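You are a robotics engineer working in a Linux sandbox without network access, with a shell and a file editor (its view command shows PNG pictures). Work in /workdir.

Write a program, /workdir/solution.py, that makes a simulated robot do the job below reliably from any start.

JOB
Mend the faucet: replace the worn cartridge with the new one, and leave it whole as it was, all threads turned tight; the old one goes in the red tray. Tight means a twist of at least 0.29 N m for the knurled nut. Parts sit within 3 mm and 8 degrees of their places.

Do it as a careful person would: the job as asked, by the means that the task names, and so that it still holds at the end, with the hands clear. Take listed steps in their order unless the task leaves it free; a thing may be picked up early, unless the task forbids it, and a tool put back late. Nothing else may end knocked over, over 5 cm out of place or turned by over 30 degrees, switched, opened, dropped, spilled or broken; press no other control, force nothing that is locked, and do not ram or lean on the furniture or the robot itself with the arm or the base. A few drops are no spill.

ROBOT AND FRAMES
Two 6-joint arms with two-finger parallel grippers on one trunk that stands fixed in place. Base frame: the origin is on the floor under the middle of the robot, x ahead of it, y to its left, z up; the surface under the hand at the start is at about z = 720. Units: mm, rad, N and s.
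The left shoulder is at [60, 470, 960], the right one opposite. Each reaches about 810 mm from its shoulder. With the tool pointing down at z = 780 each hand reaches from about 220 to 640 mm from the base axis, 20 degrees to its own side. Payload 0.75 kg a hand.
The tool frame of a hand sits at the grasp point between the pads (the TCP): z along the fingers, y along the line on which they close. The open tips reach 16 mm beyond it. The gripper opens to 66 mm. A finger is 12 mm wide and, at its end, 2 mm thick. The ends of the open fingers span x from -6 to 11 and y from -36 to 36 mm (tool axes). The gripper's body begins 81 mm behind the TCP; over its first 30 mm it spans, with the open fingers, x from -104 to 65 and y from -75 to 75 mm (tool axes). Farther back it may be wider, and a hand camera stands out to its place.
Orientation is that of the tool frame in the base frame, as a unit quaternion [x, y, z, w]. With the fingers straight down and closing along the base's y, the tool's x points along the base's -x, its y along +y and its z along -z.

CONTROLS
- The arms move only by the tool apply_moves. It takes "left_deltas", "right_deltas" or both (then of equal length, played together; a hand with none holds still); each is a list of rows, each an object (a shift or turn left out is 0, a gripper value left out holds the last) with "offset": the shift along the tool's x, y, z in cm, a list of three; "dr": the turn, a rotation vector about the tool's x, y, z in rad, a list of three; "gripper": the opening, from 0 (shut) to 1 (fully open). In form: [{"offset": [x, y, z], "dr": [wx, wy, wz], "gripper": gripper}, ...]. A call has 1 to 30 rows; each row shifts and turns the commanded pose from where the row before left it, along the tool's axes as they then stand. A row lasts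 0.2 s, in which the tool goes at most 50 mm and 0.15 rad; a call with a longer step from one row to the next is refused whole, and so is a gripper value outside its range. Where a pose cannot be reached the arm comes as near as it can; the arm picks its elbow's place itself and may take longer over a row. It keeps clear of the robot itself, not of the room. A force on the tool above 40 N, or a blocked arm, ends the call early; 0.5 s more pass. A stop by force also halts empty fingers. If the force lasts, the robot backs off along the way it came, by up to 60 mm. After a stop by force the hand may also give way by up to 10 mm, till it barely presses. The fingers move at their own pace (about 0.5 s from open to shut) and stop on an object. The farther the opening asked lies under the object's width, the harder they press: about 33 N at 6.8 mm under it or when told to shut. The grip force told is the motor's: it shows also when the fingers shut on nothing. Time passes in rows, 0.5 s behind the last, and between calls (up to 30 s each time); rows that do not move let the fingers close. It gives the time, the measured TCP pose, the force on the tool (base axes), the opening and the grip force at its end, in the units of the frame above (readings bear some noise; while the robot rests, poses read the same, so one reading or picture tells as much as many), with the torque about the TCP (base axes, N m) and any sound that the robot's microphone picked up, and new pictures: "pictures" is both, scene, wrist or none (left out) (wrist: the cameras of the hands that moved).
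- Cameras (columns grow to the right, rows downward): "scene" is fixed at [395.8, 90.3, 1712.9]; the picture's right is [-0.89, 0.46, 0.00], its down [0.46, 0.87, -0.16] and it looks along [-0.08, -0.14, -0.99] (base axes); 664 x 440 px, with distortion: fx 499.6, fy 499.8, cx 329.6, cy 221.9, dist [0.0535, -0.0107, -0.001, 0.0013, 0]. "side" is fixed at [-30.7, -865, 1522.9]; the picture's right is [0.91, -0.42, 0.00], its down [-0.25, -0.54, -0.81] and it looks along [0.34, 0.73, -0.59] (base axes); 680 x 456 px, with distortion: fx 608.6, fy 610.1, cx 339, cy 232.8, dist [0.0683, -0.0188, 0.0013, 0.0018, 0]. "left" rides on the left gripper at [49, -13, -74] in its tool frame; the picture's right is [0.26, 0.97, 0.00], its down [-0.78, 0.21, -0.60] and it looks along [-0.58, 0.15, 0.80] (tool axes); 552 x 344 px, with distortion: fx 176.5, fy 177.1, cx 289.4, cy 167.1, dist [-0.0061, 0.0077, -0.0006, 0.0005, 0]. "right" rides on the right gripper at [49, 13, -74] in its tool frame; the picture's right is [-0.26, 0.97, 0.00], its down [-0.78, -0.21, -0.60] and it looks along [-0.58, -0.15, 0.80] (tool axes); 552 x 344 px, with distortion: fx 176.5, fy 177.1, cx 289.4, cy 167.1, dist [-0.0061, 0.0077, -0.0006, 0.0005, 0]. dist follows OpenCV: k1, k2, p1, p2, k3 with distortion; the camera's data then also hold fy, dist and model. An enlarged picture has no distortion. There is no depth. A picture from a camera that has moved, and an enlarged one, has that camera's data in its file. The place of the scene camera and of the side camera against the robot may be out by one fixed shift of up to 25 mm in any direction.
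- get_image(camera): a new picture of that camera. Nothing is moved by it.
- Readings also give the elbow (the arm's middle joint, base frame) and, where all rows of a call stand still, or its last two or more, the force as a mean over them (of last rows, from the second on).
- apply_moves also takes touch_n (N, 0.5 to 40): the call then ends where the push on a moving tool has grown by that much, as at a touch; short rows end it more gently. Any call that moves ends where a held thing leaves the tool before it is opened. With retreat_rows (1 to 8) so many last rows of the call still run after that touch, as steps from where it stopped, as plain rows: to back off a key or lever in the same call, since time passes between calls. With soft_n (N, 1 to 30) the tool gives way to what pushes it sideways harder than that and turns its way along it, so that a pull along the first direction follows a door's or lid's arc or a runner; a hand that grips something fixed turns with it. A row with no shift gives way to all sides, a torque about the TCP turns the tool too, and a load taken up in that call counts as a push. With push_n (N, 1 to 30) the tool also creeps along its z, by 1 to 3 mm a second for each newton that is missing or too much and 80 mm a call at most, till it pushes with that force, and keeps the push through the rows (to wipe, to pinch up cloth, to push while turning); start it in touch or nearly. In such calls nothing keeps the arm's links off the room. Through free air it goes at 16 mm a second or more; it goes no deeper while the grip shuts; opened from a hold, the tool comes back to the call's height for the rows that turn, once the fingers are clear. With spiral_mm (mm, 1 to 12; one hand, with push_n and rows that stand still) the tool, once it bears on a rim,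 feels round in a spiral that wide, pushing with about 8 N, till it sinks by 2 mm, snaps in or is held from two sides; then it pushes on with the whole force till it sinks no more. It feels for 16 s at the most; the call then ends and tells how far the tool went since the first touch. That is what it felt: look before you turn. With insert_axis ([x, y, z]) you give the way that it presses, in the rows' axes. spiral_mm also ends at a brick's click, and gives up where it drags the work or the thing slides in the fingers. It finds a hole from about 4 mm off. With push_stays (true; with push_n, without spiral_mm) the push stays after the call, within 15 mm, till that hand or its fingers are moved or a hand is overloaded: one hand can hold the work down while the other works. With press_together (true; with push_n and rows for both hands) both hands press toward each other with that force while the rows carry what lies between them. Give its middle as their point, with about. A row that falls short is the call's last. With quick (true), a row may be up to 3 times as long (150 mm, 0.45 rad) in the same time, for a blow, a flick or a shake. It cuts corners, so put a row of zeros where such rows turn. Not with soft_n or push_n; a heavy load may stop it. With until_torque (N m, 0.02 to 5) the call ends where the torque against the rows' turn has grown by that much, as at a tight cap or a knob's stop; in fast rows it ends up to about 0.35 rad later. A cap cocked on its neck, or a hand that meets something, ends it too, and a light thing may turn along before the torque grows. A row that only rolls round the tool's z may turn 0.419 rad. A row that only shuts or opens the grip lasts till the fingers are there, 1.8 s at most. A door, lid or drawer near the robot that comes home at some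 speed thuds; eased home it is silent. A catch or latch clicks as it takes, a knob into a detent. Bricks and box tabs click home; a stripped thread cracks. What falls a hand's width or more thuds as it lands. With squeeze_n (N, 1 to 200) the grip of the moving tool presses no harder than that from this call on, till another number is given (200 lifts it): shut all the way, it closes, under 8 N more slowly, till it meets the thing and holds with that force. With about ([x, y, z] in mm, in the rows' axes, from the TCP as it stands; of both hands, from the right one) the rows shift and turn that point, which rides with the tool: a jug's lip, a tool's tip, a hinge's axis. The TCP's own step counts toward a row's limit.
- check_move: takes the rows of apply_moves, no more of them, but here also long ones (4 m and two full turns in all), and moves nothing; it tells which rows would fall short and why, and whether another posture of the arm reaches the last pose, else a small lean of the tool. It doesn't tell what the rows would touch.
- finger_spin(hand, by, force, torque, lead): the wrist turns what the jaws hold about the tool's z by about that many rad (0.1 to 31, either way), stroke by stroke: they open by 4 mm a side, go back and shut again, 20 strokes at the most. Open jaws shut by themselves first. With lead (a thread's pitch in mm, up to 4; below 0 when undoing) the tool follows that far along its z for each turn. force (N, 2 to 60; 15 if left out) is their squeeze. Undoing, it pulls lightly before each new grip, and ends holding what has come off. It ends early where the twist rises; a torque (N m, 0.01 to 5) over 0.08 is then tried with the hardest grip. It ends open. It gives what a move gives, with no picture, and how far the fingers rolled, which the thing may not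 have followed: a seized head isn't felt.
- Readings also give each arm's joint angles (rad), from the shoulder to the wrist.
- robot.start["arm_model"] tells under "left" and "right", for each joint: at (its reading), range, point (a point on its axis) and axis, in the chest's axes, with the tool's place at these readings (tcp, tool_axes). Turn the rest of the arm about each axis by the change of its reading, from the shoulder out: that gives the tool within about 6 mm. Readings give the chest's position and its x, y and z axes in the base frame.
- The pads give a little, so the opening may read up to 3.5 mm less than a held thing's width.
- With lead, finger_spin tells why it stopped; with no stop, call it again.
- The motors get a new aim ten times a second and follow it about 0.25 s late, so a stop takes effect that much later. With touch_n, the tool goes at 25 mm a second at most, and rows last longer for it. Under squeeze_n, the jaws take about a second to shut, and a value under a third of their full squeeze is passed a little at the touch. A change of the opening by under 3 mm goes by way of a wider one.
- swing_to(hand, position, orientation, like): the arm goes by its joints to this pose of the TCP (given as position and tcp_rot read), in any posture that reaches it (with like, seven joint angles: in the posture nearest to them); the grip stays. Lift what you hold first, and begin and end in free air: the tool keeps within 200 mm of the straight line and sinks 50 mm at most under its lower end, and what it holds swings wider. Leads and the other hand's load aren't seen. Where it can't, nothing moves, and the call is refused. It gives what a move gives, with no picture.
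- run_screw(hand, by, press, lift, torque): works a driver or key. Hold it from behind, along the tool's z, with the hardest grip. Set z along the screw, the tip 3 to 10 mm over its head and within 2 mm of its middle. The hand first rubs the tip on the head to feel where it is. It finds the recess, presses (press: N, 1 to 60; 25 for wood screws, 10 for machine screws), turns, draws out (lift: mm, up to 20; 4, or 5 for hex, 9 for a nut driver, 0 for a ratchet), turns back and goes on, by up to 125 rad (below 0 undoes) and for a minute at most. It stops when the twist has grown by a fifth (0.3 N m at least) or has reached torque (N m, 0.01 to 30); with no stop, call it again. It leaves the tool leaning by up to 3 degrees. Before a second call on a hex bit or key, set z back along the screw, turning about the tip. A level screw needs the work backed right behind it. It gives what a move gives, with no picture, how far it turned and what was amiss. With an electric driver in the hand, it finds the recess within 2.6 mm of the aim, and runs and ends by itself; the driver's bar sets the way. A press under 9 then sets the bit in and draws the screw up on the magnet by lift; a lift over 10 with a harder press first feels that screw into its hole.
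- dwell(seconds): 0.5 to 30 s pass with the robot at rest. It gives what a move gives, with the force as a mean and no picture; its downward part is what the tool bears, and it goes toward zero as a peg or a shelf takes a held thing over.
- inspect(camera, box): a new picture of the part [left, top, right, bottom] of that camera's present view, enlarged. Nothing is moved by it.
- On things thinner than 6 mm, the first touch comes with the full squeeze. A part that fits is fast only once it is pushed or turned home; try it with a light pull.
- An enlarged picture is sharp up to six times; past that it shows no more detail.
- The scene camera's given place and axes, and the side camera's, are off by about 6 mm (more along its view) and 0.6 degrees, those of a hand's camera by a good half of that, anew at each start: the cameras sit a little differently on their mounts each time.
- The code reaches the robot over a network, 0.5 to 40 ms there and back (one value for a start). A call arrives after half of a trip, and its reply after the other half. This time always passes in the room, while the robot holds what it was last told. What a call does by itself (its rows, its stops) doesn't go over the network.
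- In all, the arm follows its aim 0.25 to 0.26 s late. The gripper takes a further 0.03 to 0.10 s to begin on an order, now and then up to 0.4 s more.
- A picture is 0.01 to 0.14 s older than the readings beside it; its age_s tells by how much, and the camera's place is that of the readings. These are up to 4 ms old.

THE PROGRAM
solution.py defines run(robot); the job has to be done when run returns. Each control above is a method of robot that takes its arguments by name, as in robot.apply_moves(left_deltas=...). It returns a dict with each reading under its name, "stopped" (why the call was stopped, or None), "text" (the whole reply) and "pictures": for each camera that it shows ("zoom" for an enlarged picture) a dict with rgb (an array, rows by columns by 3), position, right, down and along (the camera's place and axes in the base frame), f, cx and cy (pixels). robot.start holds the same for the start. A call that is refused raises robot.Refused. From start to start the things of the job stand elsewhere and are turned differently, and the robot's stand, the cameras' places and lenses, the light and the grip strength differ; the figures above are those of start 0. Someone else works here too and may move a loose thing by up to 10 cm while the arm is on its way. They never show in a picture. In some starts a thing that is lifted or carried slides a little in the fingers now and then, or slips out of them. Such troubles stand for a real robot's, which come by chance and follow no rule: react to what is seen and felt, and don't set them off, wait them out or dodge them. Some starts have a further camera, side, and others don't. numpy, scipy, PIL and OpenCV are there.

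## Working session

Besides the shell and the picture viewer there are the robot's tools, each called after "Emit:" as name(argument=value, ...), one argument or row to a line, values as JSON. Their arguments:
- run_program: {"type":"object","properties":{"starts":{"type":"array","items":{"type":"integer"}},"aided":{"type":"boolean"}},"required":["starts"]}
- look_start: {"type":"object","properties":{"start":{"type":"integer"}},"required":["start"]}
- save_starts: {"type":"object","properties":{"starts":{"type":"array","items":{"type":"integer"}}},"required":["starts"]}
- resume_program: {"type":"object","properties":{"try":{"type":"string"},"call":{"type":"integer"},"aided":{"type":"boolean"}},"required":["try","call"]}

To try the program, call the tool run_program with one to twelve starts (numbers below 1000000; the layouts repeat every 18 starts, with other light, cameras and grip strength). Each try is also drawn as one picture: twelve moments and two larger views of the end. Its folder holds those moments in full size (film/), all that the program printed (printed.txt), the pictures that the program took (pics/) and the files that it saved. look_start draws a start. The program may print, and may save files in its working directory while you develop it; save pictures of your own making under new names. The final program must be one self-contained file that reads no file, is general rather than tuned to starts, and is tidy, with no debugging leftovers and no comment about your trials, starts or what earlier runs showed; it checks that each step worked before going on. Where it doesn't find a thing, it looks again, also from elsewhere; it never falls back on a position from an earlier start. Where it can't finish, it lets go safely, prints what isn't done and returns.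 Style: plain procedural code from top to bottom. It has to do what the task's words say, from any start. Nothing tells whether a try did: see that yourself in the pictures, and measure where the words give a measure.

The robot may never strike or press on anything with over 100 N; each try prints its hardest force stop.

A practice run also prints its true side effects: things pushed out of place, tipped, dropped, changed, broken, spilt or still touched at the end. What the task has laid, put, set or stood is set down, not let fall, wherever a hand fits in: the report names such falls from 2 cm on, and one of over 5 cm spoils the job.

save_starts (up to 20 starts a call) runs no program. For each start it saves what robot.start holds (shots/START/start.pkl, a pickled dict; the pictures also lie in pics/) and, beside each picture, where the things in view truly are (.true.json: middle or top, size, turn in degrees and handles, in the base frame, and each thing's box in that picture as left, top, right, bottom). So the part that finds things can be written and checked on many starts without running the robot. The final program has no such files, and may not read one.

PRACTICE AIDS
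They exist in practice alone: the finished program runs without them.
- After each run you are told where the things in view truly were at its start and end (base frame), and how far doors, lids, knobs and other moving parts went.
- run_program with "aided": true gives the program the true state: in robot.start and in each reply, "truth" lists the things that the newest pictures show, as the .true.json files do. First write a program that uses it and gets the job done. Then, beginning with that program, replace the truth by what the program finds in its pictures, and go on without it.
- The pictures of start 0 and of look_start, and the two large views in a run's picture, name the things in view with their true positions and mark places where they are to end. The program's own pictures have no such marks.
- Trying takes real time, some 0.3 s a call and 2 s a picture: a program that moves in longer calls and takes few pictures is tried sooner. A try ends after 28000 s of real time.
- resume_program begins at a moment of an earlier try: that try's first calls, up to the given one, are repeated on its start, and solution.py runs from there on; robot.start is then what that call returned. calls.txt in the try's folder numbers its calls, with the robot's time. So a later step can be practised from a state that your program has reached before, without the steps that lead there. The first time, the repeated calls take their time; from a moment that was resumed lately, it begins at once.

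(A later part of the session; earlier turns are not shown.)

```bash
cd /workdir && cat src/40_survey.py src/45_calibrate.py src/50_seeing.py
```

```text
# ---------------------------------------------------------- the table from above

CELL = 3.0
CELLS = np.stack(np.meshgrid(np.arange(160, 720, CELL), np.arange(-660, 660, CELL), indexing='ij'), -1)


def from_above(view, height):
    """The picture laid onto a level plane: the cells' colours and which of them it shows."""
    pixels = project(view, np.dstack([CELLS, np.full(CELLS.shape[:2], TABLE + height)]))
    clear = uncovered(view, [(view.arm.part.shape, view.tool @ view.arm.held)] if view.arm.part else [])
    near = length(CELLS - view.pose[:2, 3]) < 1.1 * (view.pose[2, 3] - TABLE)
    shown = near & within(view, pixels) & (sample(clear, pixels) > 0.99)
    return cv2.GaussianBlur(sample(view.image, pixels), (0, 0), 0.7) + 4, shown


def plate_coloured(colours, wood):
    red, green, blue = np.moveaxis(colours, -1, 0)
    return (red < 0.7 * wood[0]) & (blue > 0.9 * red) & (green < 0.58 * (red + blue))


def red_coloured(colours, wood):
    return (colours[..., 0] > 1.8 * colours[..., 1]) & (colours[..., 1] < 1.4 * colours[..., 2])


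def blue_coloured(colours, wood):
    tint = colours / wood
    return ndimage.binary_closing(tint[..., 2] > 1.85 * tint[..., 0], iterations=2)


def patches(view, coloured, height, area):
    """The places of the patches of a colour that have about this area, the likeliest first."""
    colours, shown = from_above(view, height)
    mask = ndimage.binary_opening(coloured(colours, np.median(colours[shown], axis=0)) & shown)
    labels, count = ndimage.label(mask)
    found = []
    for label in range(1, count + 1):
        middle, size, _ = cv2.minAreaRect(CELLS[labels == label].astype(np.float32))
        miss = np.abs(np.log((np.array(size) + CELL) / np.sqrt(area))).max()
        if miss < 0.65:
            found.append((miss, middle))
    return [np.r_[middle, TABLE] for _, middle in sorted(found)]


def map_table(view):
    """Note which of the cells in view are bare table."""
    colours, shown = from_above(view, 0)
    logs = np.log(colours)
    slope = np.hypot(*np.gradient(logs, axis=(0, 1))).max(-1)
    smooth = shown & (slope < np.clip(4 * np.median(slope[shown]), 0.05, 0.07))
    inner = smooth & (length(CELLS - view.pose[:2, 3]) < 250) & (CELLS[..., 0] > 240) & (np.abs(CELLS[..., 1]) < 500)
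    if inner.any():
        change = logs - np.median(logs[inner], axis=0)
        wooden = (np.ptp(change, axis=-1) < 0.2) & (np.abs(change.mean(-1)) < 0.55)
        other = ndimage.binary_opening(shown & ~(smooth & wooden), np.ones((2, 2)))
        bot.bare[shown] = ~other[shown]


# ----------------------------------------------- getting to know the arms and the faucet

def start_up(robot):
    """Take both arms to their lookouts and find each camera's place against its own fingers."""
    bot.robot, bot.reply = robot, robot.start
    bot.arms = [make_arm('right'), make_arm('left')]
    bot.bare = np.zeros(CELLS.shape[:2], bool)
    take_readings(robot.start)
    make_things()
    for arm in bot.arms:
        tool = frame(robot.start[arm.name + '_position'], chain(arm, arm.joints)[0][:3, :3])
        arm.mount = arm.given_mount = inverse(tool) @ camera_pose(robot.start['pictures'][arm.name])
        arm.aim = arm.joints - np.mean(play(arm), axis=0)
    for arm in bot.arms:
        travel(arm, lookout(arm, 0))
        mounts = []
        for opening in (30, 48, 66):
            set_fingers(arm, opening)
            view = look(arm, FINGER_BOX)
            view.screens = []
            found = fit(view, fingers(arm.width, 0.0, 38.0), [view.tool], (10, 10, 10), [3, 3, 3] + [0.001] * 3)
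            mounts.append(inverse(found.pose) @ view.pose)
            note('mount', arm.name, found.quality, (mounts[-1] - arm.mount)[:3, 3])  #DBG
        arm.mount = frame(np.median(mounts, axis=0)[:3, 3], mounts[1][:3, :3])


def whole_faucet():
    return sum([placed(part.shape, part.seat) for part in bot.stack[-2:]], bot.faucet.shape)


def vantage(arm, place, lean, yaw, height):
    """A pose in which the fingers point at a faucet at this place, leant further where the reach asks for it."""
    out = heading(arm, place)
    while True:
        pose = upright(place + UP * 100, out) @ frame(axes=turn([0, -lean, 0])) @ downward(UP * height / np.cos(lean), yaw)
        if slack(arm, pose) > 25 or lean > 40 * DEG:
            return pose
        lean += DEG


def sight_faucet(view, place, yaw, span):
    """Fit the faucet, within span of a place, to a picture whose camera pose may be far off."""
    shape, doubt, yaws = whole_faucet(), [30, 30, 30, 0.05, 0.05, 0.1], [yaw]
    if yaw is None:
        guesses = [upright(place, each * DEG) for each in range(0, 180, 5)]
        yaws = yaw_of(fit(view, shape[:1], guesses, (50, 50, 0), doubt).pose) + np.arange(4) * np.pi / 2
    results = []
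    for each in yaws:
        guesses = [upright(place, each + change * span / 400) for change in (0, -1, 1)]
        plate = fit(view, shape[:1], guesses, (span, span, span), doubt, [(shape[1:], guesses[0])])
        guesses = [plate.pose @ frame(axes=turn(tilt * DEG)) for tilt in grid((span / 4.5, span / 4.5, 0), 2.0)]
        results.append(fit(view, shape, guesses, (4, 4, 0), doubt))
        note('   plate', plate.quality, told(plate.pose)); trace_fit('faucet', view, results[-1])  #DBG
    return best(results)


def calibrate(sightings, view, found):
    """Add a sighting; fit the joints' offsets, the hands' seats and the faucet's place to all of them."""
    noise = np.linalg.inv(found.certainty + 1e-6 * np.eye(6)) + np.diag([0.04] * 3 + [2e-6] * 3)
    sightings.append((view, inverse(view.tool) @ found.pose, np.linalg.cholesky(np.linalg.inv(noise)).T))
    spread = np.array([0.04] * 6 + [1.5, 1.5, 3.0] + [0.01] * 3)

    def misses(values):
        bot.faucet.pose = upright((*found.pose[:2, 3] + values[:2], TABLE), yaw_of(found.pose) + values[2] / 100)
        for arm, own in zip(bot.arms, values[3:].reshape(2, 12) * spread):
            arm.offsets, arm.fix = own[:6], frame(own[6:9], turn(own[9:]))
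        return np.concatenate([weight @ difference(tool_pose(each.arm, each.joints) @ seen, bot.faucet.pose)
                               for each, seen, weight in sightings] + [values[3:]])

    values = least_squares(misses, np.zeros(27), diff_step=None, max_nfev=8).x
    note('  calibrated', length(misses(values)[:-24].reshape(-1, 6)), told(bot.faucet.pose), view.arm.offsets / DEG, view.arm.fix[:3, 3], turn_vector(view.arm.fix[:3, :3]) / DEG)  #DBG
    return length(misses(values)[:-24].reshape(-1, 6)).max()


def study_faucet(place):
    """Look at a likely faucet from several sides with both hands; tell whether the sightings agree."""
    near = nearest_arm(place)
    far = other_arm(near)
    distant = [(0, 0.0, 210), (20, 0.8, 190), (20, -0.8, 140)]
    close = [(0, -2.1, 125), (0, 2.1, 115), (0, 0.0, 105)]
    sightings, yaw = [], None
    for arm, tour in ((near, distant[:1]), (far, distant), (near, distant[1:] + close)):
        for lean, facing, height in tour:
            go(arm, vantage(arm, place, lean * DEG, facing, height))
            view = look(arm)
            found = sight_faucet(view, place, yaw, max(10, 40 - 14 * sum(each[0].arm is arm for each in sightings)))
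            if found.quality > 0.62 and calibrate(sightings, view, found) > 15 or not sightings:
                return False
            place, yaw = bot.faucet.pose[:3, 3], yaw_of(bot.faucet.pose)
    for part in bot.stack:
        part.pose = bot.faucet.pose @ part.seat
    return len(sightings) >= 7 and sum(each[0].arm is far for each in sightings) >= 2


def search(name, coloured, height, area, confirm):
    """Look over the table from one lookout after another, until confirm accepts a patch of this colour."""
    for index in list(range(len(LOOKOUTS))) * 2:
        for arm in bot.arms:
            go(arm, lookout(arm, index))
            if any(confirm(place) for place in patches(look(arm, WIDE_BOX), coloured, height, area)[:2]):
                return
    raise Lost(f'the {name} was not found')


# ------------------------------------------------------------ keeping track of things

ASKEW = 9 * DEG
FALLEN = 55 * DEG
TILES = [np.array([x, y, TABLE]) for x in (280, 420, 560) for y in range(-560, 561, 140)]


def level(pose, height=0.0):
    """The upright pose that shares with this one the point at a height on its axis."""
    return upright(carry(pose, UP * height) - UP * height, yaw_of(pose))


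def stance(thing, height=0.0):
    return thing.pose if tilt_of(thing.pose) > ASKEW else level(thing.pose, height)


def place_of(part):
    return carry(part.pose, part.middle)


def others(*things):
    """The posed shapes of the faucet and the parts, apart from these."""
    return [(each.shape, each.pose) for each in [bot.faucet] + bot.parts
            if each.pose is not None and not any(each is thing for thing in things)]


def screens_for(view, thing):
    """The solids that may hide a thing in a picture."""
    held = view.arm.part
    return others(thing, held) + ([(held.shape, view.tool @ view.arm.held)] if held and held is not thing else [])


def match(view, thing, guesses, spans):
    """The best fit of the faucet or of a loose part round these guesses."""
    tilt = 0.08 if thing is bot.handle or tilt_of(guesses[0]) > ASKEW else 0.005
    found = fit(view, thing.shape, guesses, spans, [50, 50, 5, tilt, tilt, 0.2], screens_for(view, thing), 5)
    trace_fit(thing.name, view, found, guesses, spans, screens_for(view, thing))  #DBG
    return found


def see(view, thing, spans=(4, 4, 3), yaws=(0,), least=0.5):
    """Renew the pose of the faucet or of a loose part; tell whether the picture shows it there."""
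    found = match(view, thing, [stance(thing) @ upright((0, 0, 0), yaw * DEG) for yaw in yaws], spans)
    if found.quality < least:
        return False
    if thing is bot.faucet:
        for part in bot.stack:
            part.pose = found.pose @ inverse(thing.pose) @ part.pose
    thing.pose = found.pose
    return True


def see_faucet(view):
    if not (see(view, bot.faucet, least=0.65) or see(view, bot.faucet, (20, 20, 0), range(-15, 16, 3))):
        raise Mishap('the faucet is no longer where it was')


def see_seated(view, part):
    """Renew the pose of the topmost part; tell whether the picture shows it on the faucet's axis."""
    known = inverse(bot.faucet.pose) @ part.pose
    tilt = 0.05 if part is bot.handle else 0.005
    for low, high in ((known[2, 3], known[2, 3]), (part.seat[2, 3], part.rim)):
        guess = bot.faucet.pose @ upright(UP * (low + high) / 2, yaw_of(known))
        found = fit(view, part.shape, [guess], (1.1, 1.1, (high - low) / 2 + 3), [0.3, 0.3, 5, tilt, tilt, 0.2],
                    screens_for(view, part))
        trace_fit(part.name, view, found, [guess], None, screens_for(view, part))  #DBG
        if found.quality > part.clarity:
            part.pose = found.pose
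            return True
    return False


def see_on_faucet(view, part):
    """Measure the topmost part; return its pose on the faucet."""
    see_faucet(view)
    if not see_seated(view, part):
        raise Mishap(f'the {part.name} does not sit on the faucet')
    note('   ON', part.name, told(inverse(bot.faucet.pose) @ part.pose))  #DBG
    return inverse(bot.faucet.pose) @ part.pose


def see_held(view):
    """Renew the pose of a part in the fingers, where it can slide and pivot."""
    arm = view.arm
    shape, results = placed(arm.part.shape, arm.held), []
    for span in (4, 12):
        guesses = [view.tool @ frame(axes=turn([0, pivot * DEG, 0])) for pivot in range(-2 * span, 2 * span + 1, 4)]
        results.append(fit(view, shape, guesses, (span, 2.5, span + 1), [5, 0.3, 5, 0.005, 0.1, 0.03],
                           screens_for(view, arm.part), span))
        found = best(results)
        trace_held(view, found, span)  #DBG
        if found.quality > 0.7:
            break
    if found.quality > 0.5:
        arm.held = inverse(view.tool) @ found.pose @ arm.held
    return found.quality > 0.5


def see_lug(view, part):
    """Turn a cartridge's pose by quarter turns so that its lug lies where the picture shows it."""
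    poses = [part.pose @ upright((0, 0, 0), quarter * np.pi / 2) for quarter in range(4)]
    scores = []
    for pose in poses:
        edge = outline(view, part.shape[-1:], pose, [(part.shape[:-1], pose)], 1.5)
        scores.append(find_edges(view, edge, pose, 2)[1].sum() / (len(edge.points) + 3) if len(edge.points) else 0)
    part.pose = poses[np.argmax(scores)]
    note('    lug', np.array(scores) * 10, told(part.pose))  #DBG
    return max(scores) > sorted(scores)[-2] + 0.1


def looks_new(view, pose):
    """Tell whether the cartridge at this pose has the new one's blue neck."""
    neck = carry(pose, round_piece([(11, 38)]).corners)
    red, _, blue = np.median(sample(view.image, project(view, neck[None]))[0], axis=0)
    return blue > 1.15 * red


def look_down(arm, place, radius, height=CRUISE, facing=0.0):
    """Go above a place and take a picture of what lies round it."""
    go(arm, downward((*place[:2], height), heading(arm, place) + facing))
    return look(arm, box_round(arm, place, radius))


def find_faucet():
    """Renew the faucet's pose, looking from farther and farther off; return a close picture of it."""
    for span, least in ((6, 0.65), (25, 0.65), (110, 0.55), (110, 0.45)):
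        view = look_down(worker(), bot.faucet.pose[:3, 3] + UP * 50, 100 + span, CRUISE + span - 6)
        if see(view, bot.faucet, (span, span, 1.6), grid([span / 3], 5)[:, 0], least):
            view = look_down(worker(), bot.faucet.pose[:3, 3] + UP * 50, 106)
            if see(view, bot.faucet, (8, 8, 3), least=least):
                return view
    raise Mishap('the faucet is out of sight')


def rests(part, place, tilt):
    """The poses in which a part, tipped by so many degrees, rests on the table with its middle over a place."""
    yaws = range(0, 360, 6 if part is bot.handle else 12)
    if tilt % 180 == 0 and part is not bot.handle:
        yaws = [0] if part.facings is ROUND else range(0, 90, 15)
    tipped = frame(axes=turn([0, tilt * DEG, 0]) @ (part.seat[:3, :3] if tilt else np.eye(3))) @ frame(-part.middle)
    height = TABLE - carry(tipped, part.shape[0].corners)[:, 2].min()
    return [upright((*place[:2], height), yaw * DEG) @ tipped for yaw in yaws]


def leaning(part, pose, most):
    """The poses that lean from this one by up to so many degrees to any side, about the part's middle."""
    return [pose @ frame(part.middle, turn(tilt * DEG)) @ frame(-part.middle)
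            for tilt in grid((most, most, 0), 12.5) if length(tilt) < most + 7]


def sight_part(part, place, span, tilts=(0,)):
    """Tell whether a part rests within span of a place at one of these tilts, and renew its pose if so."""
    radius = 95 if part is bot.handle else 50
    view = look_down(nearest_arm(place), np.r_[place[:2], TABLE + 20], radius + span, CRUISE + span)
    edge_maps(view)[:] *= cv2.pyrDown(uncovered(view, others(part, bot.faucet)))
    results = [match(view, part, rests(part, place, tilt), (span, span, 0)) for tilt in tilts]
    for facing in (0.0, 1.5, -1.5):
        if best(results).quality < 0.5:
            return False
        place = carry(best(results).pose, part.middle)
        view = look_down(nearest_arm(place), place + UP * 12, radius, facing=facing)
        results = [match(view, part, rests(part, place, tilt), (8, 8, 8)) for tilt in tilts]
        if best(results).quality < part.clarity + 0.05:
            tipped = match(view, part, leaning(part, best(results).pose, 25), (8, 8, 8))
            results += [tipped] if tipped.quality > best(results).quality + 0.1 else []
        found = best(results)
        taken = any(length((pose[:3, 3] - place)[:2]) < 25 for _, pose in others(part))
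        if taken or part.facings is SQUARE and looks_new(view, found.pose) != (part is bot.new):
            return False
        if found.quality > max(0.62, part.clarity - 0.05):
            part.pose = found.pose
            if part.facings is not SQUARE or tilt_of(part.pose) > ASKEW or see_lug(view, part):
                return True
    return False


def sight_on_faucet(part):
    """Tell whether a part sits on the faucet's axis or hangs askew on its top, and renew its pose if so."""
    view = find_faucet()
    bot.stack = [other for other in bot.stack if other is not part]
    if see_seated(view, part):
        bot.stack.append(part)
        return True
    perch = bot.faucet.pose @ upright(UP * (part.rim + 3), yaw_of(part.pose) - yaw_of(bot.faucet.pose))
    found = match(view, part, leaning(part, perch, 38), (18, 18, 14))
    if found.quality > part.clarity + 0.04:
        part.pose = found.pose
    return found.quality > part.clarity + 0.04


def find_part(part):
    """Renew the pose of a part, wherever it has got to."""
    note('== find', part.name, bot.reply['t'])  #DBG
    place = place_of(part)
    if length((place - bot.faucet.pose[:3, 3])[:2]) < 45 and sight_on_faucet(part):
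        return
    tilts = (0,) if part is bot.ring else (0, 90) if part.facings is SQUARE else (0, 180)
    areas = [(place, 15), (place, 105)] + [(tile, 80) for tile in sorted(TILES, key=lambda tile: length(tile - place))]
    if not any(sight_part(part, middle, span, tilts) for middle, span in areas):
        raise Lost(f'the {part.name} was not found')


def find_tray():
    """Return the pose of the middle of the red tray's floor."""
    def confirm(place):
        go(nearest_arm(place), downward((*place[:2], CRUISE + 130), heading(nearest_arm(place), place)))
        places = patches(look(nearest_arm(place), WIDE_BOX), red_coloured, 10, 130 * 160)
        bot.tray = upright(places[0] + UP * 4) if places else None
        note('   tray', place, places)  #DBG
        return bool(places)

    search('red tray', red_coloured, 10, 130 * 160, confirm)
```

```bash
cd /workdir && cat src/55_handling.py src/dbg.py build.py ed.py lg.sh tl.sh
```

```text
# ------------------------------------------------------------------ handling parts

HANDY = 45.0


def facing_out(arm, part, pose):
    """A round part may stand at any yaw: take the one that suits the arm."""
    if part.facings is not ROUND or tilt_of(pose) > ASKEW:
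        return pose
    return pose @ upright((0, 0, 0), heading(arm, pose[:3, 3]) - yaw_of(pose))


def tool_for(arm, pose):
    """The tool's pose that brings the held part to a pose."""
    return facing_out(arm, arm.part, pose) @ inverse(arm.held)


def hold_at(part, facing, lean):
    """The tool's pose in a part's frame, from its yaw and its lean about the closing line in degrees."""
    touch = (part.grip - 16.7 + part.top) / 2
    height = touch if abs(lean * DEG) < FALLEN else part.middle[2] / 2
    return downward(UP * height, facing * DEG) @ frame(axes=turn([0, lean * DEG, 0])) @ frame((-2.5, 0, touch - part.grip))


def awkwardness(arm, tool):
    """What it costs that a pose is near the end of the arm's reach or of its wrist's roll."""
    return max(0, 28 - slack(arm, tool)) + 500 * (abs(wrap(heading(arm, carry(tool, arm.wrist)) - yaw_of(tool))) > 2.7)


def choose_hold(arm, part, goals):
    """The cheapest hold on a part that is to go to these goals, clear of all else, and what it costs."""
    stand = facing_out(arm, part, stance(part, part.grip))
    fallen = tilt_of(stand) > FALLEN
    facings = part.facings if not fallen else (0, 180) if part is bot.handle else ROUND
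    hand = fingers(opening_for(part), 3.0, 98.0)[:2] + [block((-114, 75), (-85, 85), (-200, -71))]
    obstacles = [carry(pose, each.corners) for shape, pose in others(part) for each in shape]
    obstacles = np.concatenate(obstacles + [grid((0, 660, 0), 10) + PLATFORM_EDGE])
    options = []
    for facing in facings:
        for lean in range(-180, 180, 3) if fallen else range(-24, 25):
            hold = hold_at(part, facing, lean)
            cost = max(180 - tilt_of(stand @ hold) / DEG, 0 if fallen else abs(lean))
            if cost > 45:
                continue
            cost += awkwardness(arm, raised(stand @ hold, 20))
            cost += 8 * abs(wrap((facing - facings[0]) * DEG)) * (tilt_of(stand) < ASKEW)
            for goal in goals:
                cost += awkwardness(arm, facing_out(arm, part, goal) @ hold_at(part, facing * (facings is not ROUND), lean))
            if stand[2, 3] < TABLE + 60:
                points = carry(inverse(stand @ hold), obstacles)
                cost += 3 * sum(max(0, -(points @ each.faces[:, :3].T + each.faces[:, 3]).max(1).min()) for each in hand)
            options.append((cost, hold))
    return min(options, key=lambda option: option[0])


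def opening_for(part):
    return 60 if tilt_of(part.pose) > FALLEN and part.facings is SQUARE else min(66, part.width + 22)


def grasp(arm, part, hold):
    """Lower the open fingers round a part, looking on the way, and shut them."""
    def goal(height):
        return raised(facing_out(arm, part, stance(part, part.grip)) @ hold, height)

    def check(spans):
        view = look(arm)
        if part in bot.stack:
            see_on_faucet(view, part)
        elif not see(view, part, spans):
            raise Mishap(f'the {part.name} is no longer where it was')

    go(arm, goal(0), opening_for(part))
    travel(arm, goal(max(0, part.top - part.grip) + 32), 16)
    check((8, 8, 6))
    settle(arm, goal(20), 2.5)
    creep(arm, goal(8), -2.0, 6.0)
    check((3, 3, 3))
    if creep(arm, goal(1.5), -2.0, 2.0) > 3:
        raise Mishap(f'the fingers do not get down round the {part.name}')
    settle(arm, goal(0), 0.8, 3.0)
    shut_on(arm, part)


def shut_on(arm, part):
    set_fingers(arm, 0)
    held = inverse(tool_pose(arm)) @ part.pose
    by_body = part.facings is SQUARE and tilt_of(held) < np.pi - FALLEN
    if abs(arm.width - (35 if by_body else part.width)) > 2.5:
        raise Mishap(f'the fingers missed the {part.name}')
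    arm.part, arm.held = part, held @ upright((0, 0, 0), yaw_of(inverse(held)) * (part.facings is ROUND))


def let_go(arm):
    part, arm.part = arm.part, None
    part.pose = tool_pose(arm) @ arm.held
    relax(arm)
    set_fingers(arm, arm.width + 16)


def lift(arm, height, force=6.0):
    """Draw the tool straight up; tell whether it got there."""
    return creep(arm, raised(tool_pose(arm), height), force, 4.0) < 1


def held_height(arm):
    """How far the held part's foot is above the faucet's."""
    return carry(inverse(bot.faucet.pose) @ tool_pose(arm), arm.held[:3, 3])[2]


def draw_off(arm):
    """Lift the held part off the faucet, till it is clear of the cartridge's stem."""
    part = arm.part
    for force in (7.0, 10.0, 14.0):
        if lift(arm, part.rim + 3 - held_height(arm), force):
            break
        wiggle(arm, 4.0, 2 * DEG)
    else:
        raise Mishap(f'the {part.name} does not come off')
    if part is not bot.stack[0]:
        lift(arm, 146 - held_height(arm))
    bot.stack.remove(part)


def pick_up(arm, part, hold):
    note('== pick_up', arm.name, part.name, bot.reply['t'], told(inverse(hold)))  #DBG
    if part is bot.nut and part in bot.stack:
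        undo_nut(arm)
    else:
        grasp(arm, part, hold)
    if part in bot.stack:
        draw_off(arm)
    elif tilt_of(part.pose) > ASKEW:
        lift(arm, 30)
    rise(arm)
    see_held(look(arm))


def room_for(part):
    """For each cell, how much room the fingers would have round the part if it stood there."""
    room = ndimage.distance_transform_edt(np.pad(bot.bare, 1))[1:-1, 1:-1] * CELL
    bulks = [(carry(bot.faucet.pose, (0, along, 0)), size - part.grip) for along, size in ((0, 125), (110, 70), (180, 70))]
    for place, size in bulks + [(pose[:3, 3], 30) for _, pose in others(part)]:
        room = np.minimum(room, length(CELLS - place[:2]) - size)
    if part is bot.handle:
        room = np.minimum(room, ndimage.shift(room, -60 / CELL * bot.faucet.pose[:2, 1], order=1) + 15)
    return room


def survey(arm):
    for index in range(len(LOOKOUTS)):
        go(arm, lookout(arm, index))
        map_table(look(arm, WIDE_BOX))


def free_spot(arm, shared):
    """Carry the held part to a bare place, which both arms reach if it is shared and only this one if not."""
    own, other = [length(CELLS - each.shoulder[:2]) for each in (arm, other_arm(arm))]
    allowed = (np.maximum(own, other) < 590) if shared else (own > 270) & (own < 520) & (other > 625)
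    allowed &= CELLS[..., 0] > PLATFORM_EDGE[0] + (95 if arm.part.grip < 50 else 55)
    reach = np.maximum(own, other) - 80 if shared else own
    effort = 8 * np.maximum(0, reach - 470) + (reach if shared else length(CELLS - bot.faucet.pose[:2, 3]))
    for _ in range(6):
        room = room_for(arm.part)
        merit = np.where(allowed & (room > 42), np.minimum(room, 80) - 0.08 * effort, -np.inf)
        cell = np.unravel_index(merit.argmax(), room.shape)
        note('   spot', CELLS[cell], room[cell]); keep('bare', bot.bare.copy(), room, CELLS[cell])  #DBG
        if not allowed[cell]:
            survey(arm)
            continue
        spot = upright((*CELLS[cell], TABLE), yaw_of(bot.faucet.pose))
        go(arm, tool_for(arm, raised(spot, 220)))
        map_table(look(arm, WIDE_BOX))
        if room_for(arm.part)[cell] > max(40, min(room[cell], 80) - 15):
            return spot
    raise Mishap(f'there is no free place for the {arm.part.name}')


def hover(arm, spot):
    """Bring the held part just above a spot."""
    go(arm, tool_for(arm, spot))
    see_held(look(arm))
    travel(arm, tool_for(arm, raised(spot, 25)), 16)


def put_down(arm, spot):
    """Lower the held part until it stands, and leave it there."""
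    note('== put_down', arm.name, arm.part.name, bot.reply['t'], told(spot))  #DBG
    part = arm.part
    see_held(look(arm))
    settle(arm, tool_for(arm, raised(spot, 20)), 4.0)
    if not 1 < creep(arm, tool_for(arm, raised(spot, -18)), -1.5) < 30:
        raise Mishap(f'the {part.name} found no level ground')
    let_go(arm)
    part.pose = level(part.pose)
    see(look(arm), part)
    lift(arm, part.top - part.grip + 20)
    rise(arm)


def park(arm, shared=False):
    spot = free_spot(arm, shared)
    hover(arm, spot)
    put_down(arm, spot)


def home_in(arm, pose, pace, opening=None):
    """Travel to a pose in which the hand's weight may make the wrist hang, and make up for that."""
    travel(arm, pose, pace, opening)
    for _ in range(4):
        error = difference(pose, tool_pose(arm))
        note('      home', error * [1, 1, 1, 57, 57, 57], arm.joints)  #DBG
        if length(error[:3]) < 2.5 and length(error[3:]) < 0.03:
            break
        send(arm, np.linspace(arm.aim, arm.aim + 0.8 * (joints_for(arm, pose, arm.joints) - arm.joints), 4)[1:])


def pass_over(giver):
    """Hold a fallen part's top toward the other hand, which takes it from that side."""
    note('== pass_over', giver.name, bot.reply['t'])  #DBG
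    part, taker = giver.part, other_arm(giver)

    def twisted(arm, tool):
        joints = joints_for(arm, tool)
        return abs(joints[3]) + 0.5 * abs(joints[5]) + 10 * max(0, joints[4] - 1.9) + 10 * max(0, 0.3 - joints[4])

    meeting = frame(MEETING, turn([giver.side * np.pi / 2, 0, 0]))
    offers = [meeting @ upright(-part.middle, spin * DEG) @ inverse(giver.held) for spin in range(0, 360, 10)]
    offer = min(offers, key=lambda tool: twisted(giver, tool) + 20 * tool[2, 2] * (part.facings is SQUARE))
    go(giver, downward(MEETING, heading(giver, MEETING)))
    home_in(giver, offer, 25)
    see_held(look(giver))
    part.pose = tool_pose(giver) @ giver.held
    for distance, spans, yaws in ((110, None, None), (60, (14, 14, 10), range(-45, 45, 15)), (30, (5, 5, 5), [0])):
        holds = [hold_at(part, facing, 0) for facing in (SQUARE if part.facings is SQUARE else (90, -90))]
        hold = min(holds, key=lambda each: twisted(taker, part.pose @ each) + 2 * (part.pose @ each)[2, 0])
        home_in(taker, part.pose @ raised(hold, distance), distance / 4, 66)
        if spans and not see(look(taker), part, spans, yaws if part.facings is SQUARE else [0], 0.45):
            raise Mishap(f'the {taker.name} hand does not see the {part.name} in the other one')
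    home_in(taker, part.pose @ hold, 6)
    shut_on(taker, part)
    giver.part = None
    set_fingers(giver, 66)
    travel(giver, tool_pose(giver) @ frame(-UP * 70), 10)
    taker.held = inverse(hold) @ upright((0, 0, 0), yaw_of(hold) * (part.facings is ROUND))
    go(taker, downward(MEETING, heading(taker, MEETING)))
    see_held(look(taker))


def fetch(arm, part, goals):
    """Get a part into this hand, fit for these goals. If it lies badly or out of reach, first stand it elsewhere."""
    for moves in range(4):
        find_part(part)
        cost, hold = choose_hold(arm, part, goals)
        note('   hold cost', cost)  #DBG
        mover = nearest_arm(place_of(part))
        on_top = part.pose[2, 3] > TABLE + 60
        if (mover is arm and part in bot.stack) if on_top else cost < HANDY * (1 + moves) and tilt_of(part.pose) < ASKEW:
            return pick_up(arm, part, hold)
        pick_up(mover, part, choose_hold(mover, part, [raised(bot.faucet.pose, part.rim + 20)] * on_top)[1])
        if tilt_of(part.pose) > FALLEN:
            pass_over(mover)
            mover = other_arm(mover)
        park(mover, shared=mover is not arm)
    raise Mishap(f'the {part.name} does not stay where it is put')


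import pickle, time, json, sys, traceback, os  #DBG
np.set_printoptions(suppress=True, linewidth=220, precision=2)  #DBG
LOG = open('log.txt', 'a', buffering=1) if 'runs' in os.getcwd() or 'workdir' not in os.getcwd() else sys.stdout  #DBG
def note(*a):  #DBG
    print(*[round(float(x), 2) if isinstance(x, (float, np.floating)) else '[' + ' '.join(f'{v:.1f}' if x.dtype.kind == 'f' else str(v) for v in x) + ']' if isinstance(x, np.ndarray) and x.ndim == 1 else x for x in a], file=LOG)  #DBG
def trace(arm, aims, opening, options, before):  #DBG
    r = bot.reply; h = arm.name  #DBG
    note('        .', r['t'], h[0], len(aims), tool_pose(arm)[:3, 3].round(1), 'dq', (arm.joints - before[0]) * 1e3, 'lag', ((arm.joints - arm.aim) * 1e3).round().astype(int), 'F', np.round(r[h + '_contact_force']).astype(int), r[h + '_wrist_torque'][2], 'w', r[h + '_width'], r[h + '_grip_force'], options or '', ('HEARD ' + str(r['heard'])) if r.get('heard') else '', ('STOP ' + r['stopped']) if r['stopped'] else '', {k: v for k, v in r.items() if not k.startswith(('left_', 'right_', 'chest')) and 'allow a turn' not in k and k not in ('t', 'text', 'pictures', 'truth', 'stopped', 'heard')} or '')  #DBG
    keep('moves', r['t'], h, len(aims), before, arm.joints, arm.aim, r[h + '_contact_force'] + r[h + '_wrist_torque'], getattr(bot, 'step', None), [f.name for f in traceback.extract_stack()[-7:-2]]); bot.step = None  #DBG
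def keep(name, *a):  #DBG
    if LOG is not sys.stdout:  #DBG
        with open(name + '.pkl', 'ab') as f: pickle.dump(a, f)  #DBG
def told(pose):  #DBG
    return np.r_[pose[:3, 3], pose[:2, 2] / DEG, yaw_of(pose) / DEG]  #DBG
def trace_view(view, reply):  #DBG
    bot.shots = view.number = getattr(bot, 'shots', 0) + 1; bot.truth = {t['name']: t for t in reply.get('truth') or []}  #DBG
    keep('views', view.number, cv2.imencode('.png', view.image.astype(np.uint8))[1], {k: v for k, v in vars(view).items() if k not in ('image', 'arm')}, view.arm.name, view.arm.width, bot.truth, [f.name for f in traceback.extract_stack()[-6:-2]])  #DBG
def trace_fit(name, view, found, *args):  #DBG
    t = [t for n, t in getattr(bot, 'truth', {}).items() if name in n and 'centre' in t and 'leaf' not in n and (name != 'faucet' or 'handle' not in n)]  #DBG
    note('    see', view.number, name, 'q', found.quality, told(found.pose), *(('TRUE', t[0]['centre'], t[0]['yaw'], t[0]['tilt'], t[0]['foot_top_z']) if t else ()))  #DBG
    keep('fits', view.number, name, found, args)  #DBG
def trace_held(view, found, span):  #DBG
    arm = view.arm; note('    held', view.number, arm.part.name, 'q', found.quality, difference(inverse(view.tool) @ found.pose, np.eye(4)) * [1, 1, 1, 57, 57, 57], 'span', span)  #DBG
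    if found.quality: trace_fit(arm.part.name, view, SimpleNamespace(**{**vars(found), 'pose': found.pose @ arm.held, 'edge': SimpleNamespace(**{**vars(found.edge), 'points': carry(inverse(arm.held), found.edge.points)})}), [view.tool @ arm.held], 'held', screens_for(view, arm.part))  #DBG
import glob,sys,re
fs=sorted(glob.glob('/workdir/src/[0-9]*.py'))
def source(debug=True):
    t=[open(f).read() for f in fs]
    if debug: t.insert(1,open('/workdir/src/dbg.py').read())
    t=''.join(t)
    if not debug: t=''.join(l for l in t.splitlines(True) if '#DBG' not in l)
    return t
if __name__=='__main__':
    t=source('final' not in sys.argv)
    for a in sys.argv[1:]:
        if a.endswith('.py'): t+=open(a).read()
    open('/workdir/solution.py','w').write(t.rstrip('\n')+'\n'); compile(t,'s','exec')
import re,glob
def files(): return sorted(glob.glob('/workdir/src/*.py'))
def sub(a,b,n=1):
    hit=[f for f in files() if a in open(f).read()]; c=sum(open(f).read().count(a) for f in hit); assert c==n,(a,c)
    for f in hit: t=open(f).read(); open(f,'w').write(t.replace(a,b))
def put(text,after=None):
    """replace top-level functions by name; new ones go behind the one before"""
    for body in re.split(r'(?m)^(?=def )',text.strip('\n'))[1:]:
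        name=re.match(r'def (\w+)',body)[1]; body=body.rstrip('\n')+'\n\n\n'
        pat=lambda n:re.compile(r'(?ms)^def %s\(.*?(?=^\S|\Z)'%n)
        hit=[f for f in files() if pat(name).search(open(f).read())]
        if hit: t=open(hit[0]).read(); open(hit[0],'w').write(pat(name).sub(lambda m:body,t,1))
        else:
            f=[f for f in files() if pat(after).search(open(f).read())][0]; t=open(f).read(); open(f,'w').write(pat(after).sub(lambda m:m[0].rstrip('\n')+'\n\n\n'+body,t,1))
        after=name
def drop(*names):
    for n in names:
        p=re.compile(r'(?ms)^def %s\(.*?(?=^\S|\Z)'%n); f=[f for f in files() if p.search(open(f).read())][0]; t=open(f).read(); open(f,'w').write(p.sub('',t,1))
#!/bin/bash
# lg.sh run start pattern n [nth]: compact log from the nth match on
awk -v p="$3" -v k="${5:-1}" '$0~p{c++} c>=k' runs/$1_start$2/log.txt | head -$4 | tr -s ' ' | sed -E 's/ dq \[[^]]*\]//; s/ step \[[^]]*\]//; s/-0\.0\b/0/g; s/ F \[[^]]*\]//; s/strain/s/; s/\{.stops so.*//; s/\.0([] ,])/\1/g' | awk '/^ nudge/{n=$0;next} /^ \./{print $0 n; n=""; next} {print}' | cut -c1-190
#!/bin/bash
# tl.sh run start pattern n [nth]: compact log before the nth match
awk -v p="$3" -v k="${5:-1}" '{print} $0~p{c++; if(c>=k) exit}' runs/$1_start$2/log.txt | tail -$4 | tr -s ' ' | sed -E 's/ dq \[[^]]*\]//; s/ step \[[^]]*\]//; s/-0\.0\b/0/g; s/ F \[[^]]*\]//; s/strain/s/; s/\.0([] ,])/\1/g; s/\{.stops so.*//' | awk '/^ nudge/{n=$0;next} /^ \./{print $0 n; n=""; next} {print}' | cut -c1-190
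```

```bash
cd /workdir && cat src/60_job.py; cat x_drop.py; cat t2.py; cat ov.py
```

```text
# ------------------------------------------------------------------------ the nut

PITCH = 1.5
THREAD = 4.5
TIGHT = 0.5


def roll_to(arm, angle):
    """Roll the last joint to an angle, counted clockwise from the middle of its range."""
    for step in (0.25, 0.15, 0.1):
        if not roll(arm, angle + arm.side * arm.aim[5], step):
            return
    raise Mishap(f'the {arm.name} hand is blocked')


def nut_pose(arm, height=0.0):
    """The tool's pose, at its present yaw, that puts the last joint's axis on the nut's."""
    place = bot.nut.pose[:3, 3] + UP * (bot.nut.grip + height + arm.fix[2, 3])
    return downward(place, yaw_of(tool_pose(arm) @ inverse(arm.fix))) @ arm.fix


def regrip_nut(arm, angle):
    """Roll the open fingers to an angle, centre them on the nut and shut them; return the nut's turn from its seat."""
    roll_to(arm, angle)
    height = see_on_faucet(look(arm), bot.nut)[2, 3]
    settle(arm, nut_pose(arm), 0.7, 4.0, 8)
    shut_on(arm, bot.nut)
    relax(arm)
    return (height - bot.nut.seat[2, 3]) / PITCH * 2 * np.pi


def undo_nut(arm):
    """Unscrew the nut, no farther than it takes, and end holding it."""
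    limit = arm.roll_limit - 0.2
    go(arm, downward(bot.nut.pose[:3, 3], heading(arm, bot.nut.pose[:3, 3])), 62)
    travel(arm, nut_pose(arm, 45), 16)
    see_on_faucet(look(arm), bot.nut)
    settle(arm, nut_pose(arm, 35), 2.5)
    creep(arm, nut_pose(arm, 4), -2.0, 6.0)
    for _ in range(8):
        free = limit - max(0.0, THREAD / PITCH * 2 * np.pi - regrip_nut(arm, limit)) - 1.2
        for angle in np.arange(free, -limit, -0.8):
            roll_to(arm, angle)
            if lift(arm, 6, 3.0):
                return
            relax(arm)
        if free <= -limit:
            roll_to(arm, -limit)
        let_go(arm)
    raise Mishap('the nut does not come off')


def twist(arm):
    return abs(bot.reply[arm.name + '_wrist_torque'][2])


def tighten_nut(arm):
    """Screw the nut down, the last bit in small steps, until it resists the wanted twist."""
    note('== tighten', bot.reply['t'])  #DBG
    limit = arm.roll_limit - 0.2
    for _ in range(8):
        left = regrip_nut(arm, -limit)
        creep(arm, raised(tool_pose(arm), -5), -0.5)
        stopped = roll(arm, np.clip(left - 1.0, 0.1, 2 * limit - 0.3), step=0.2, until_torque=0.3)
        firm = 0
        while ('torque' in (stopped or '') or left < 2 * limit) and firm < 2 and -arm.side * arm.aim[5] < limit:
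            roll(arm, np.interp(twist(arm), [0.15, TIGHT], [8, 1]) * DEG)
            firm = firm + 1 if twist(arm) > TIGHT else 0
        reached = twist(arm)
        let_go(arm)
        if firm == 2:
            print(f'The nut holds against {reached:.2f} N m.')
            return
    raise Mishap('the nut does not get tight')


# ------------------------------------------------------------------------ the job

def lower_onto_faucet(arm, depth):
    """Line the held part up by sight, then let it feel its way down till its foot is at this height."""
    part = arm.part
    note('== lower', arm.name, part.name, bot.reply['t'])  #DBG

    def goal(height):
        return tool_for(arm, bot.faucet.pose @ frame(UP * height))

    def measure():
        view = look(arm)
        if not see_held(view):
            raise Mishap(f'the {part.name} is askew in the fingers')
        see_faucet(view)

    def sink(force):
        creep(arm, raised(tool_pose(arm), depth - 1 - held_height(arm)), -force, 2.5)
        return held_height(arm)

    go(arm, goal(0))
    measure()
    clear = 152 if bot.stack else part.rim + 14
    travel(arm, goal(clear + 5), 12)
    settle(arm, goal(clear), 1.5)
    bot.stack.append(part)
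    creep(arm, goal(part.rim + 10), -1.0, 5.0)
    for _ in range(4):
        measure()
        for height in (6, 3.5):
            creep(arm, goal(part.rim + height), -0.5, 1.5)
            settle(arm, goal(part.rim + height), 0.45, tries=5)
        creep(arm, goal(part.rim - 2), -0.3, 1.5)
        for size in (3, 5, 6, 0):
            if sink(0.5) < part.rim - 3 and sink(3.0) < depth + 1.5:
                return
            note('   feel', size, told(inverse(bot.faucet.pose) @ tool_pose(arm) @ arm.held))  #DBG
            if size:
                wiggle(arm, size, size * DEG)
        lift(arm, part.rim + 7 - held_height(arm), 7.0)
    raise Mishap(f'the {part.name} did not go into its place')


def check_seat(arm, part, above=0.0):
    """Make sure by sight that a part sits at its place on the faucet, or so far above it."""
    pose = see_on_faucet(look(arm), part)
    off = abs(pose[2, 3] - part.seat[2, 3] - above)
    if off > (1.3 if part.facings is ROUND else 2.4) or part.facings is not ROUND and abs(yaw_of(pose)) > 6.5 * DEG:
        raise Mishap(f'the {part.name} does not sit right')


def put_on(part):
    find_faucet()
    arm = worker()
    fetch(arm, part, [raised(bot.faucet.pose, part.rim + 20)])
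    lower_onto_faucet(arm, part.seat[2, 3] + THREAD * (part is bot.nut or part is bot.dome))
    creep(arm, raised(tool_pose(arm), -10), -7.0 if part is bot.dome or part is bot.handle else -2.0, 4.0)
    note('   pressed', told(inverse(bot.faucet.pose) @ tool_pose(arm) @ arm.held))  #DBG
    let_go(arm)
    if part is bot.nut:
        check_seat(arm, part, THREAD)
        tighten_nut(arm)
    lift(arm, part.top - part.grip + 22)
    check_seat(arm, part)


def take_off(part):
    find_faucet()
    fetch(worker(), part, [raised(bot.faucet.pose, part.rim + 20)])
    park(worker())


def over_tray(arm):
    colours, shown = from_above(look(arm, WIDE_BOX), 4)
    near = shown & (length(CELLS - bot.tray[:2, 3]) < 42)
    note('   over tray', near.sum(), red_coloured(colours[near], None).mean())  #DBG
    return near.sum() > 50 and red_coloured(colours[near], None).mean() > 0.9


def in_tray(part):
    find_tray()
    find_part(part)
    return length((place_of(part) - bot.tray[:3, 3])[:2]) < 45


def discard(part):
    """See to it that a part stands in the red tray."""
    for _ in range(3):
        if in_tray(part):
            return
        arm = nearest_arm(bot.tray[:3, 3])
        fetch(arm, part, [])
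        hover(arm, bot.tray)
        if not over_tray(arm):
            raise Mishap('the red tray is no longer where it was')
        put_down(arm, bot.tray)
    raise Mishap(f'the {part.name} is not in the red tray')


def take_stock(spare):
    """Find the faucet, the spare part and the free places on the table."""
    search('faucet', plate_coloured, 12, 130 * 150, study_faucet)
    search(spare.name, blue_coloured, 40, 38 * 38, lambda place: sight_part(spare, place, 25, (0, 90)))
    survey(worker())


def clear_hands():
    """Leave what is held where it is safe, and take the hands up."""
    for arm in bot.arms:
        if arm.part in bot.stack and held_height(arm) > arm.part.rim - 3:
            draw_off(arm)
        if arm.part in bot.stack:
            let_go(arm)
        elif arm.part and tilt_of(arm.held) < np.pi - FALLEN:
            pass_over(arm)
            park(other_arm(arm))
        elif arm.part:
            park(arm)
        if tool_pose(arm)[2, 3] < CRUISE - 30:
            relax(arm)
            set_fingers(arm, arm.width + 16 * (bot.reply[arm.name + '_grip_force'] > 5))
            lift(arm, 28)
            rise(arm)


def persist(step, *arguments):
    """Do a step; after a mishap, clear the hands and take it up again. Tell whether it is done."""
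    for attempt in range(5):
        try:
            if attempt:
                clear_hands()
            step(*arguments)
            return True
        except (Mishap, bot.robot.Refused) as mishap:
            note('MISHAP', mishap, traceback.format_exc())  #DBG
            print(f'Setback: {mishap}.')
            if isinstance(mishap, Lost):
                break
    return False


def withdraw():
    clear_hands()
    for arm in sorted(bot.arms, key=lambda arm: tool_pose(arm)[2, 3]):
        rest(arm)


def run(robot):
    keep('start', robot.start)  #DBG
    start_up(robot)
    covers = [bot.ring, bot.nut, bot.dome, bot.handle]
    steps = [(take_stock, bot.new, 'find the faucet and the {}')]
    steps += [(take_off, part, 'take the {} off') for part in covers[::-1]]
    steps += [(discard, bot.worn, 'put the {} in the red tray')]
    steps += [(put_on, part, 'fit the {}') for part in [bot.new] + covers]
    steps += [(discard, bot.worn, 'make sure that the {} is in the red tray')]
    while steps and persist(*steps[0][:2]):
        steps.pop(0)
    if not persist(withdraw):
        print('The hands may not be clear.')
    if steps:
        print('Not done: ' + '; '.join(text.format(part.name) for _, part, text in steps) + '.')
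    else:
        print('The faucet is mended and the worn cartridge is in the red tray.')


def true_of(part):
    T={}
    for cam in ('scene','left','right'):
        for t in bot.robot.get_image(camera=cam).get('truth') or []: T[t['name']]=t
    t=[t for n,t in T.items() if part.name in n and 'centre' in t]
    return t[0] if t else None


def run(robot):
    keep('start', robot.start)
    start_up(robot)
    search('faucet', plate_coloured, 12, 130 * 150, study_faucet)
    arm = nearest_arm(bot.faucet.pose[:3, 3])
    rng=np.random.default_rng(int(abs(arm.offsets[0])*1e9))
    for part in (bot.handle, bot.dome, bot.nut, bot.ring, bot.worn):
        try:
            fetch(arm, part, False)
            mode=rng.integers(3)
            if mode==0: travel(arm, frame(np.r_[rng.uniform(-25,25,2),0])@tool_pose(arm))
            else:
                go(arm, tool_for(arm, upright((rng.uniform(300,450), arm.side*rng.uniform(250,480), TABLE))))
                if mode==2: travel(arm, raised(tool_pose(arm), rng.uniform(55,110)-held_height(arm)))
            at=(tool_pose(arm)@arm.held)[:3,3]
            arm.part=None; set_fingers(arm, 66); robot.dwell(seconds=5); rest(arm)
            t=true_of(part); print(part.name[:6], mode, at.round(), t and (t['centre'],t['tilt']))
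            note('DROP',part.name,t)
            if not t or t['centre'][2]<700: continue
            c=np.array(t['centre']); a=nearest_arm(c)
            for place,radius,h in ((c+np.r_[rng.uniform(-70,70,2),0],140,CRUISE+80),(c,70,CRUISE)):
                v=look_down(a,place,radius,h); keep('drops',part.name,t,v.number,bot.faucet.pose)
            go(a, downward((*c[:2], CRUISE), heading(a, c)+2)); v=look(a,box_round(a,c,70)); keep('drops',part.name,t,v.number,bot.faucet.pose)
        except Exception as e:
            note(traceback.format_exc()); print(e); return
from lab import *
A=setup(0); make_things(); bot.arms=bot.arms[::-1]
for a in bot.arms: a.fix=frame((0,0,0))
bot.faucet.pose=upright((445,-86,720))
for p in bot.stack: p.pose=bot.faucet.pose@p.seat
for p in bot.stack:
    t0=time.time(); c,h=choose_hold(A['right'],p,[raised(bot.faucet.pose,p.rim+20)]); print(p.name,round(c),told(inverse(h)),round(time.time()-t0,2))
def twisted(arm, tool):
    joints = joints_for(arm, tool)
    return abs(joints[3]) + 0.5 * abs(joints[5]) + 10 * max(0, joints[4] - 1.9) + 10 * max(0, 0.3 - joints[4])
for p,tilt in ((bot.handle,180),(bot.nut,180),(bot.new,90)):
  for g in bot.arms:
    p.pose=rests(p,np.array([330,g.side*250,720.]),tilt)[-1]; t0=time.time(); c,h=choose_hold(g,p,[]); t1=time.time()-t0
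    held=inverse(h); held=held@upright((0,0,0),yaw_of(h)*(p.facings is ROUND)); k=other_arm(g)
    meeting = frame(MEETING, turn([g.side * np.pi / 2, 0, 0]))
    offers = [meeting @ upright(-p.middle, spin * DEG) @ inverse(held) for spin in range(0, 360, 10)]
    offer = min(offers, key=lambda tool: twisted(g, tool) + 20 * tool[2, 2] * (p.facings is SQUARE)); P=offer@held
    print(p.name,g.name,round(c),round(t1,1),'giver',joints_for(g,offer),offer[:3,0],'taker',[(joints_for(k,P@hold_at(p,f,0)),(P@hold_at(p,f,0))[:3,0]) for f in (90,-90)])
from lab import *
import sys
# ov.py run start:view,view ...   overlay of the fits made in these views
ims=[];L=[]
for a in sys.argv[2:]:
    s,ns=a.split(':'); d=f'runs/{sys.argv[1]}_start{s}'; V,get=views(d); F=kept(d+'/fits.pkl')
    for n in map(int,ns.split(',')):
        f=[x for x in F if x[0]==n]; im=overlay(get(n),[x[2] for x in f],scale=1); ims.append(cv2.resize(im,(720,round(720*im.shape[0]/im.shape[1])))); L.append(f'{s}:{n} '+' '.join(f'{x[1][:4]} {x[2].quality:.2f}' for x in f))
mont(ims,2 if len(ims)<5 else 3,'v/a.png',1 if len(ims)<5 else .72,L)
```

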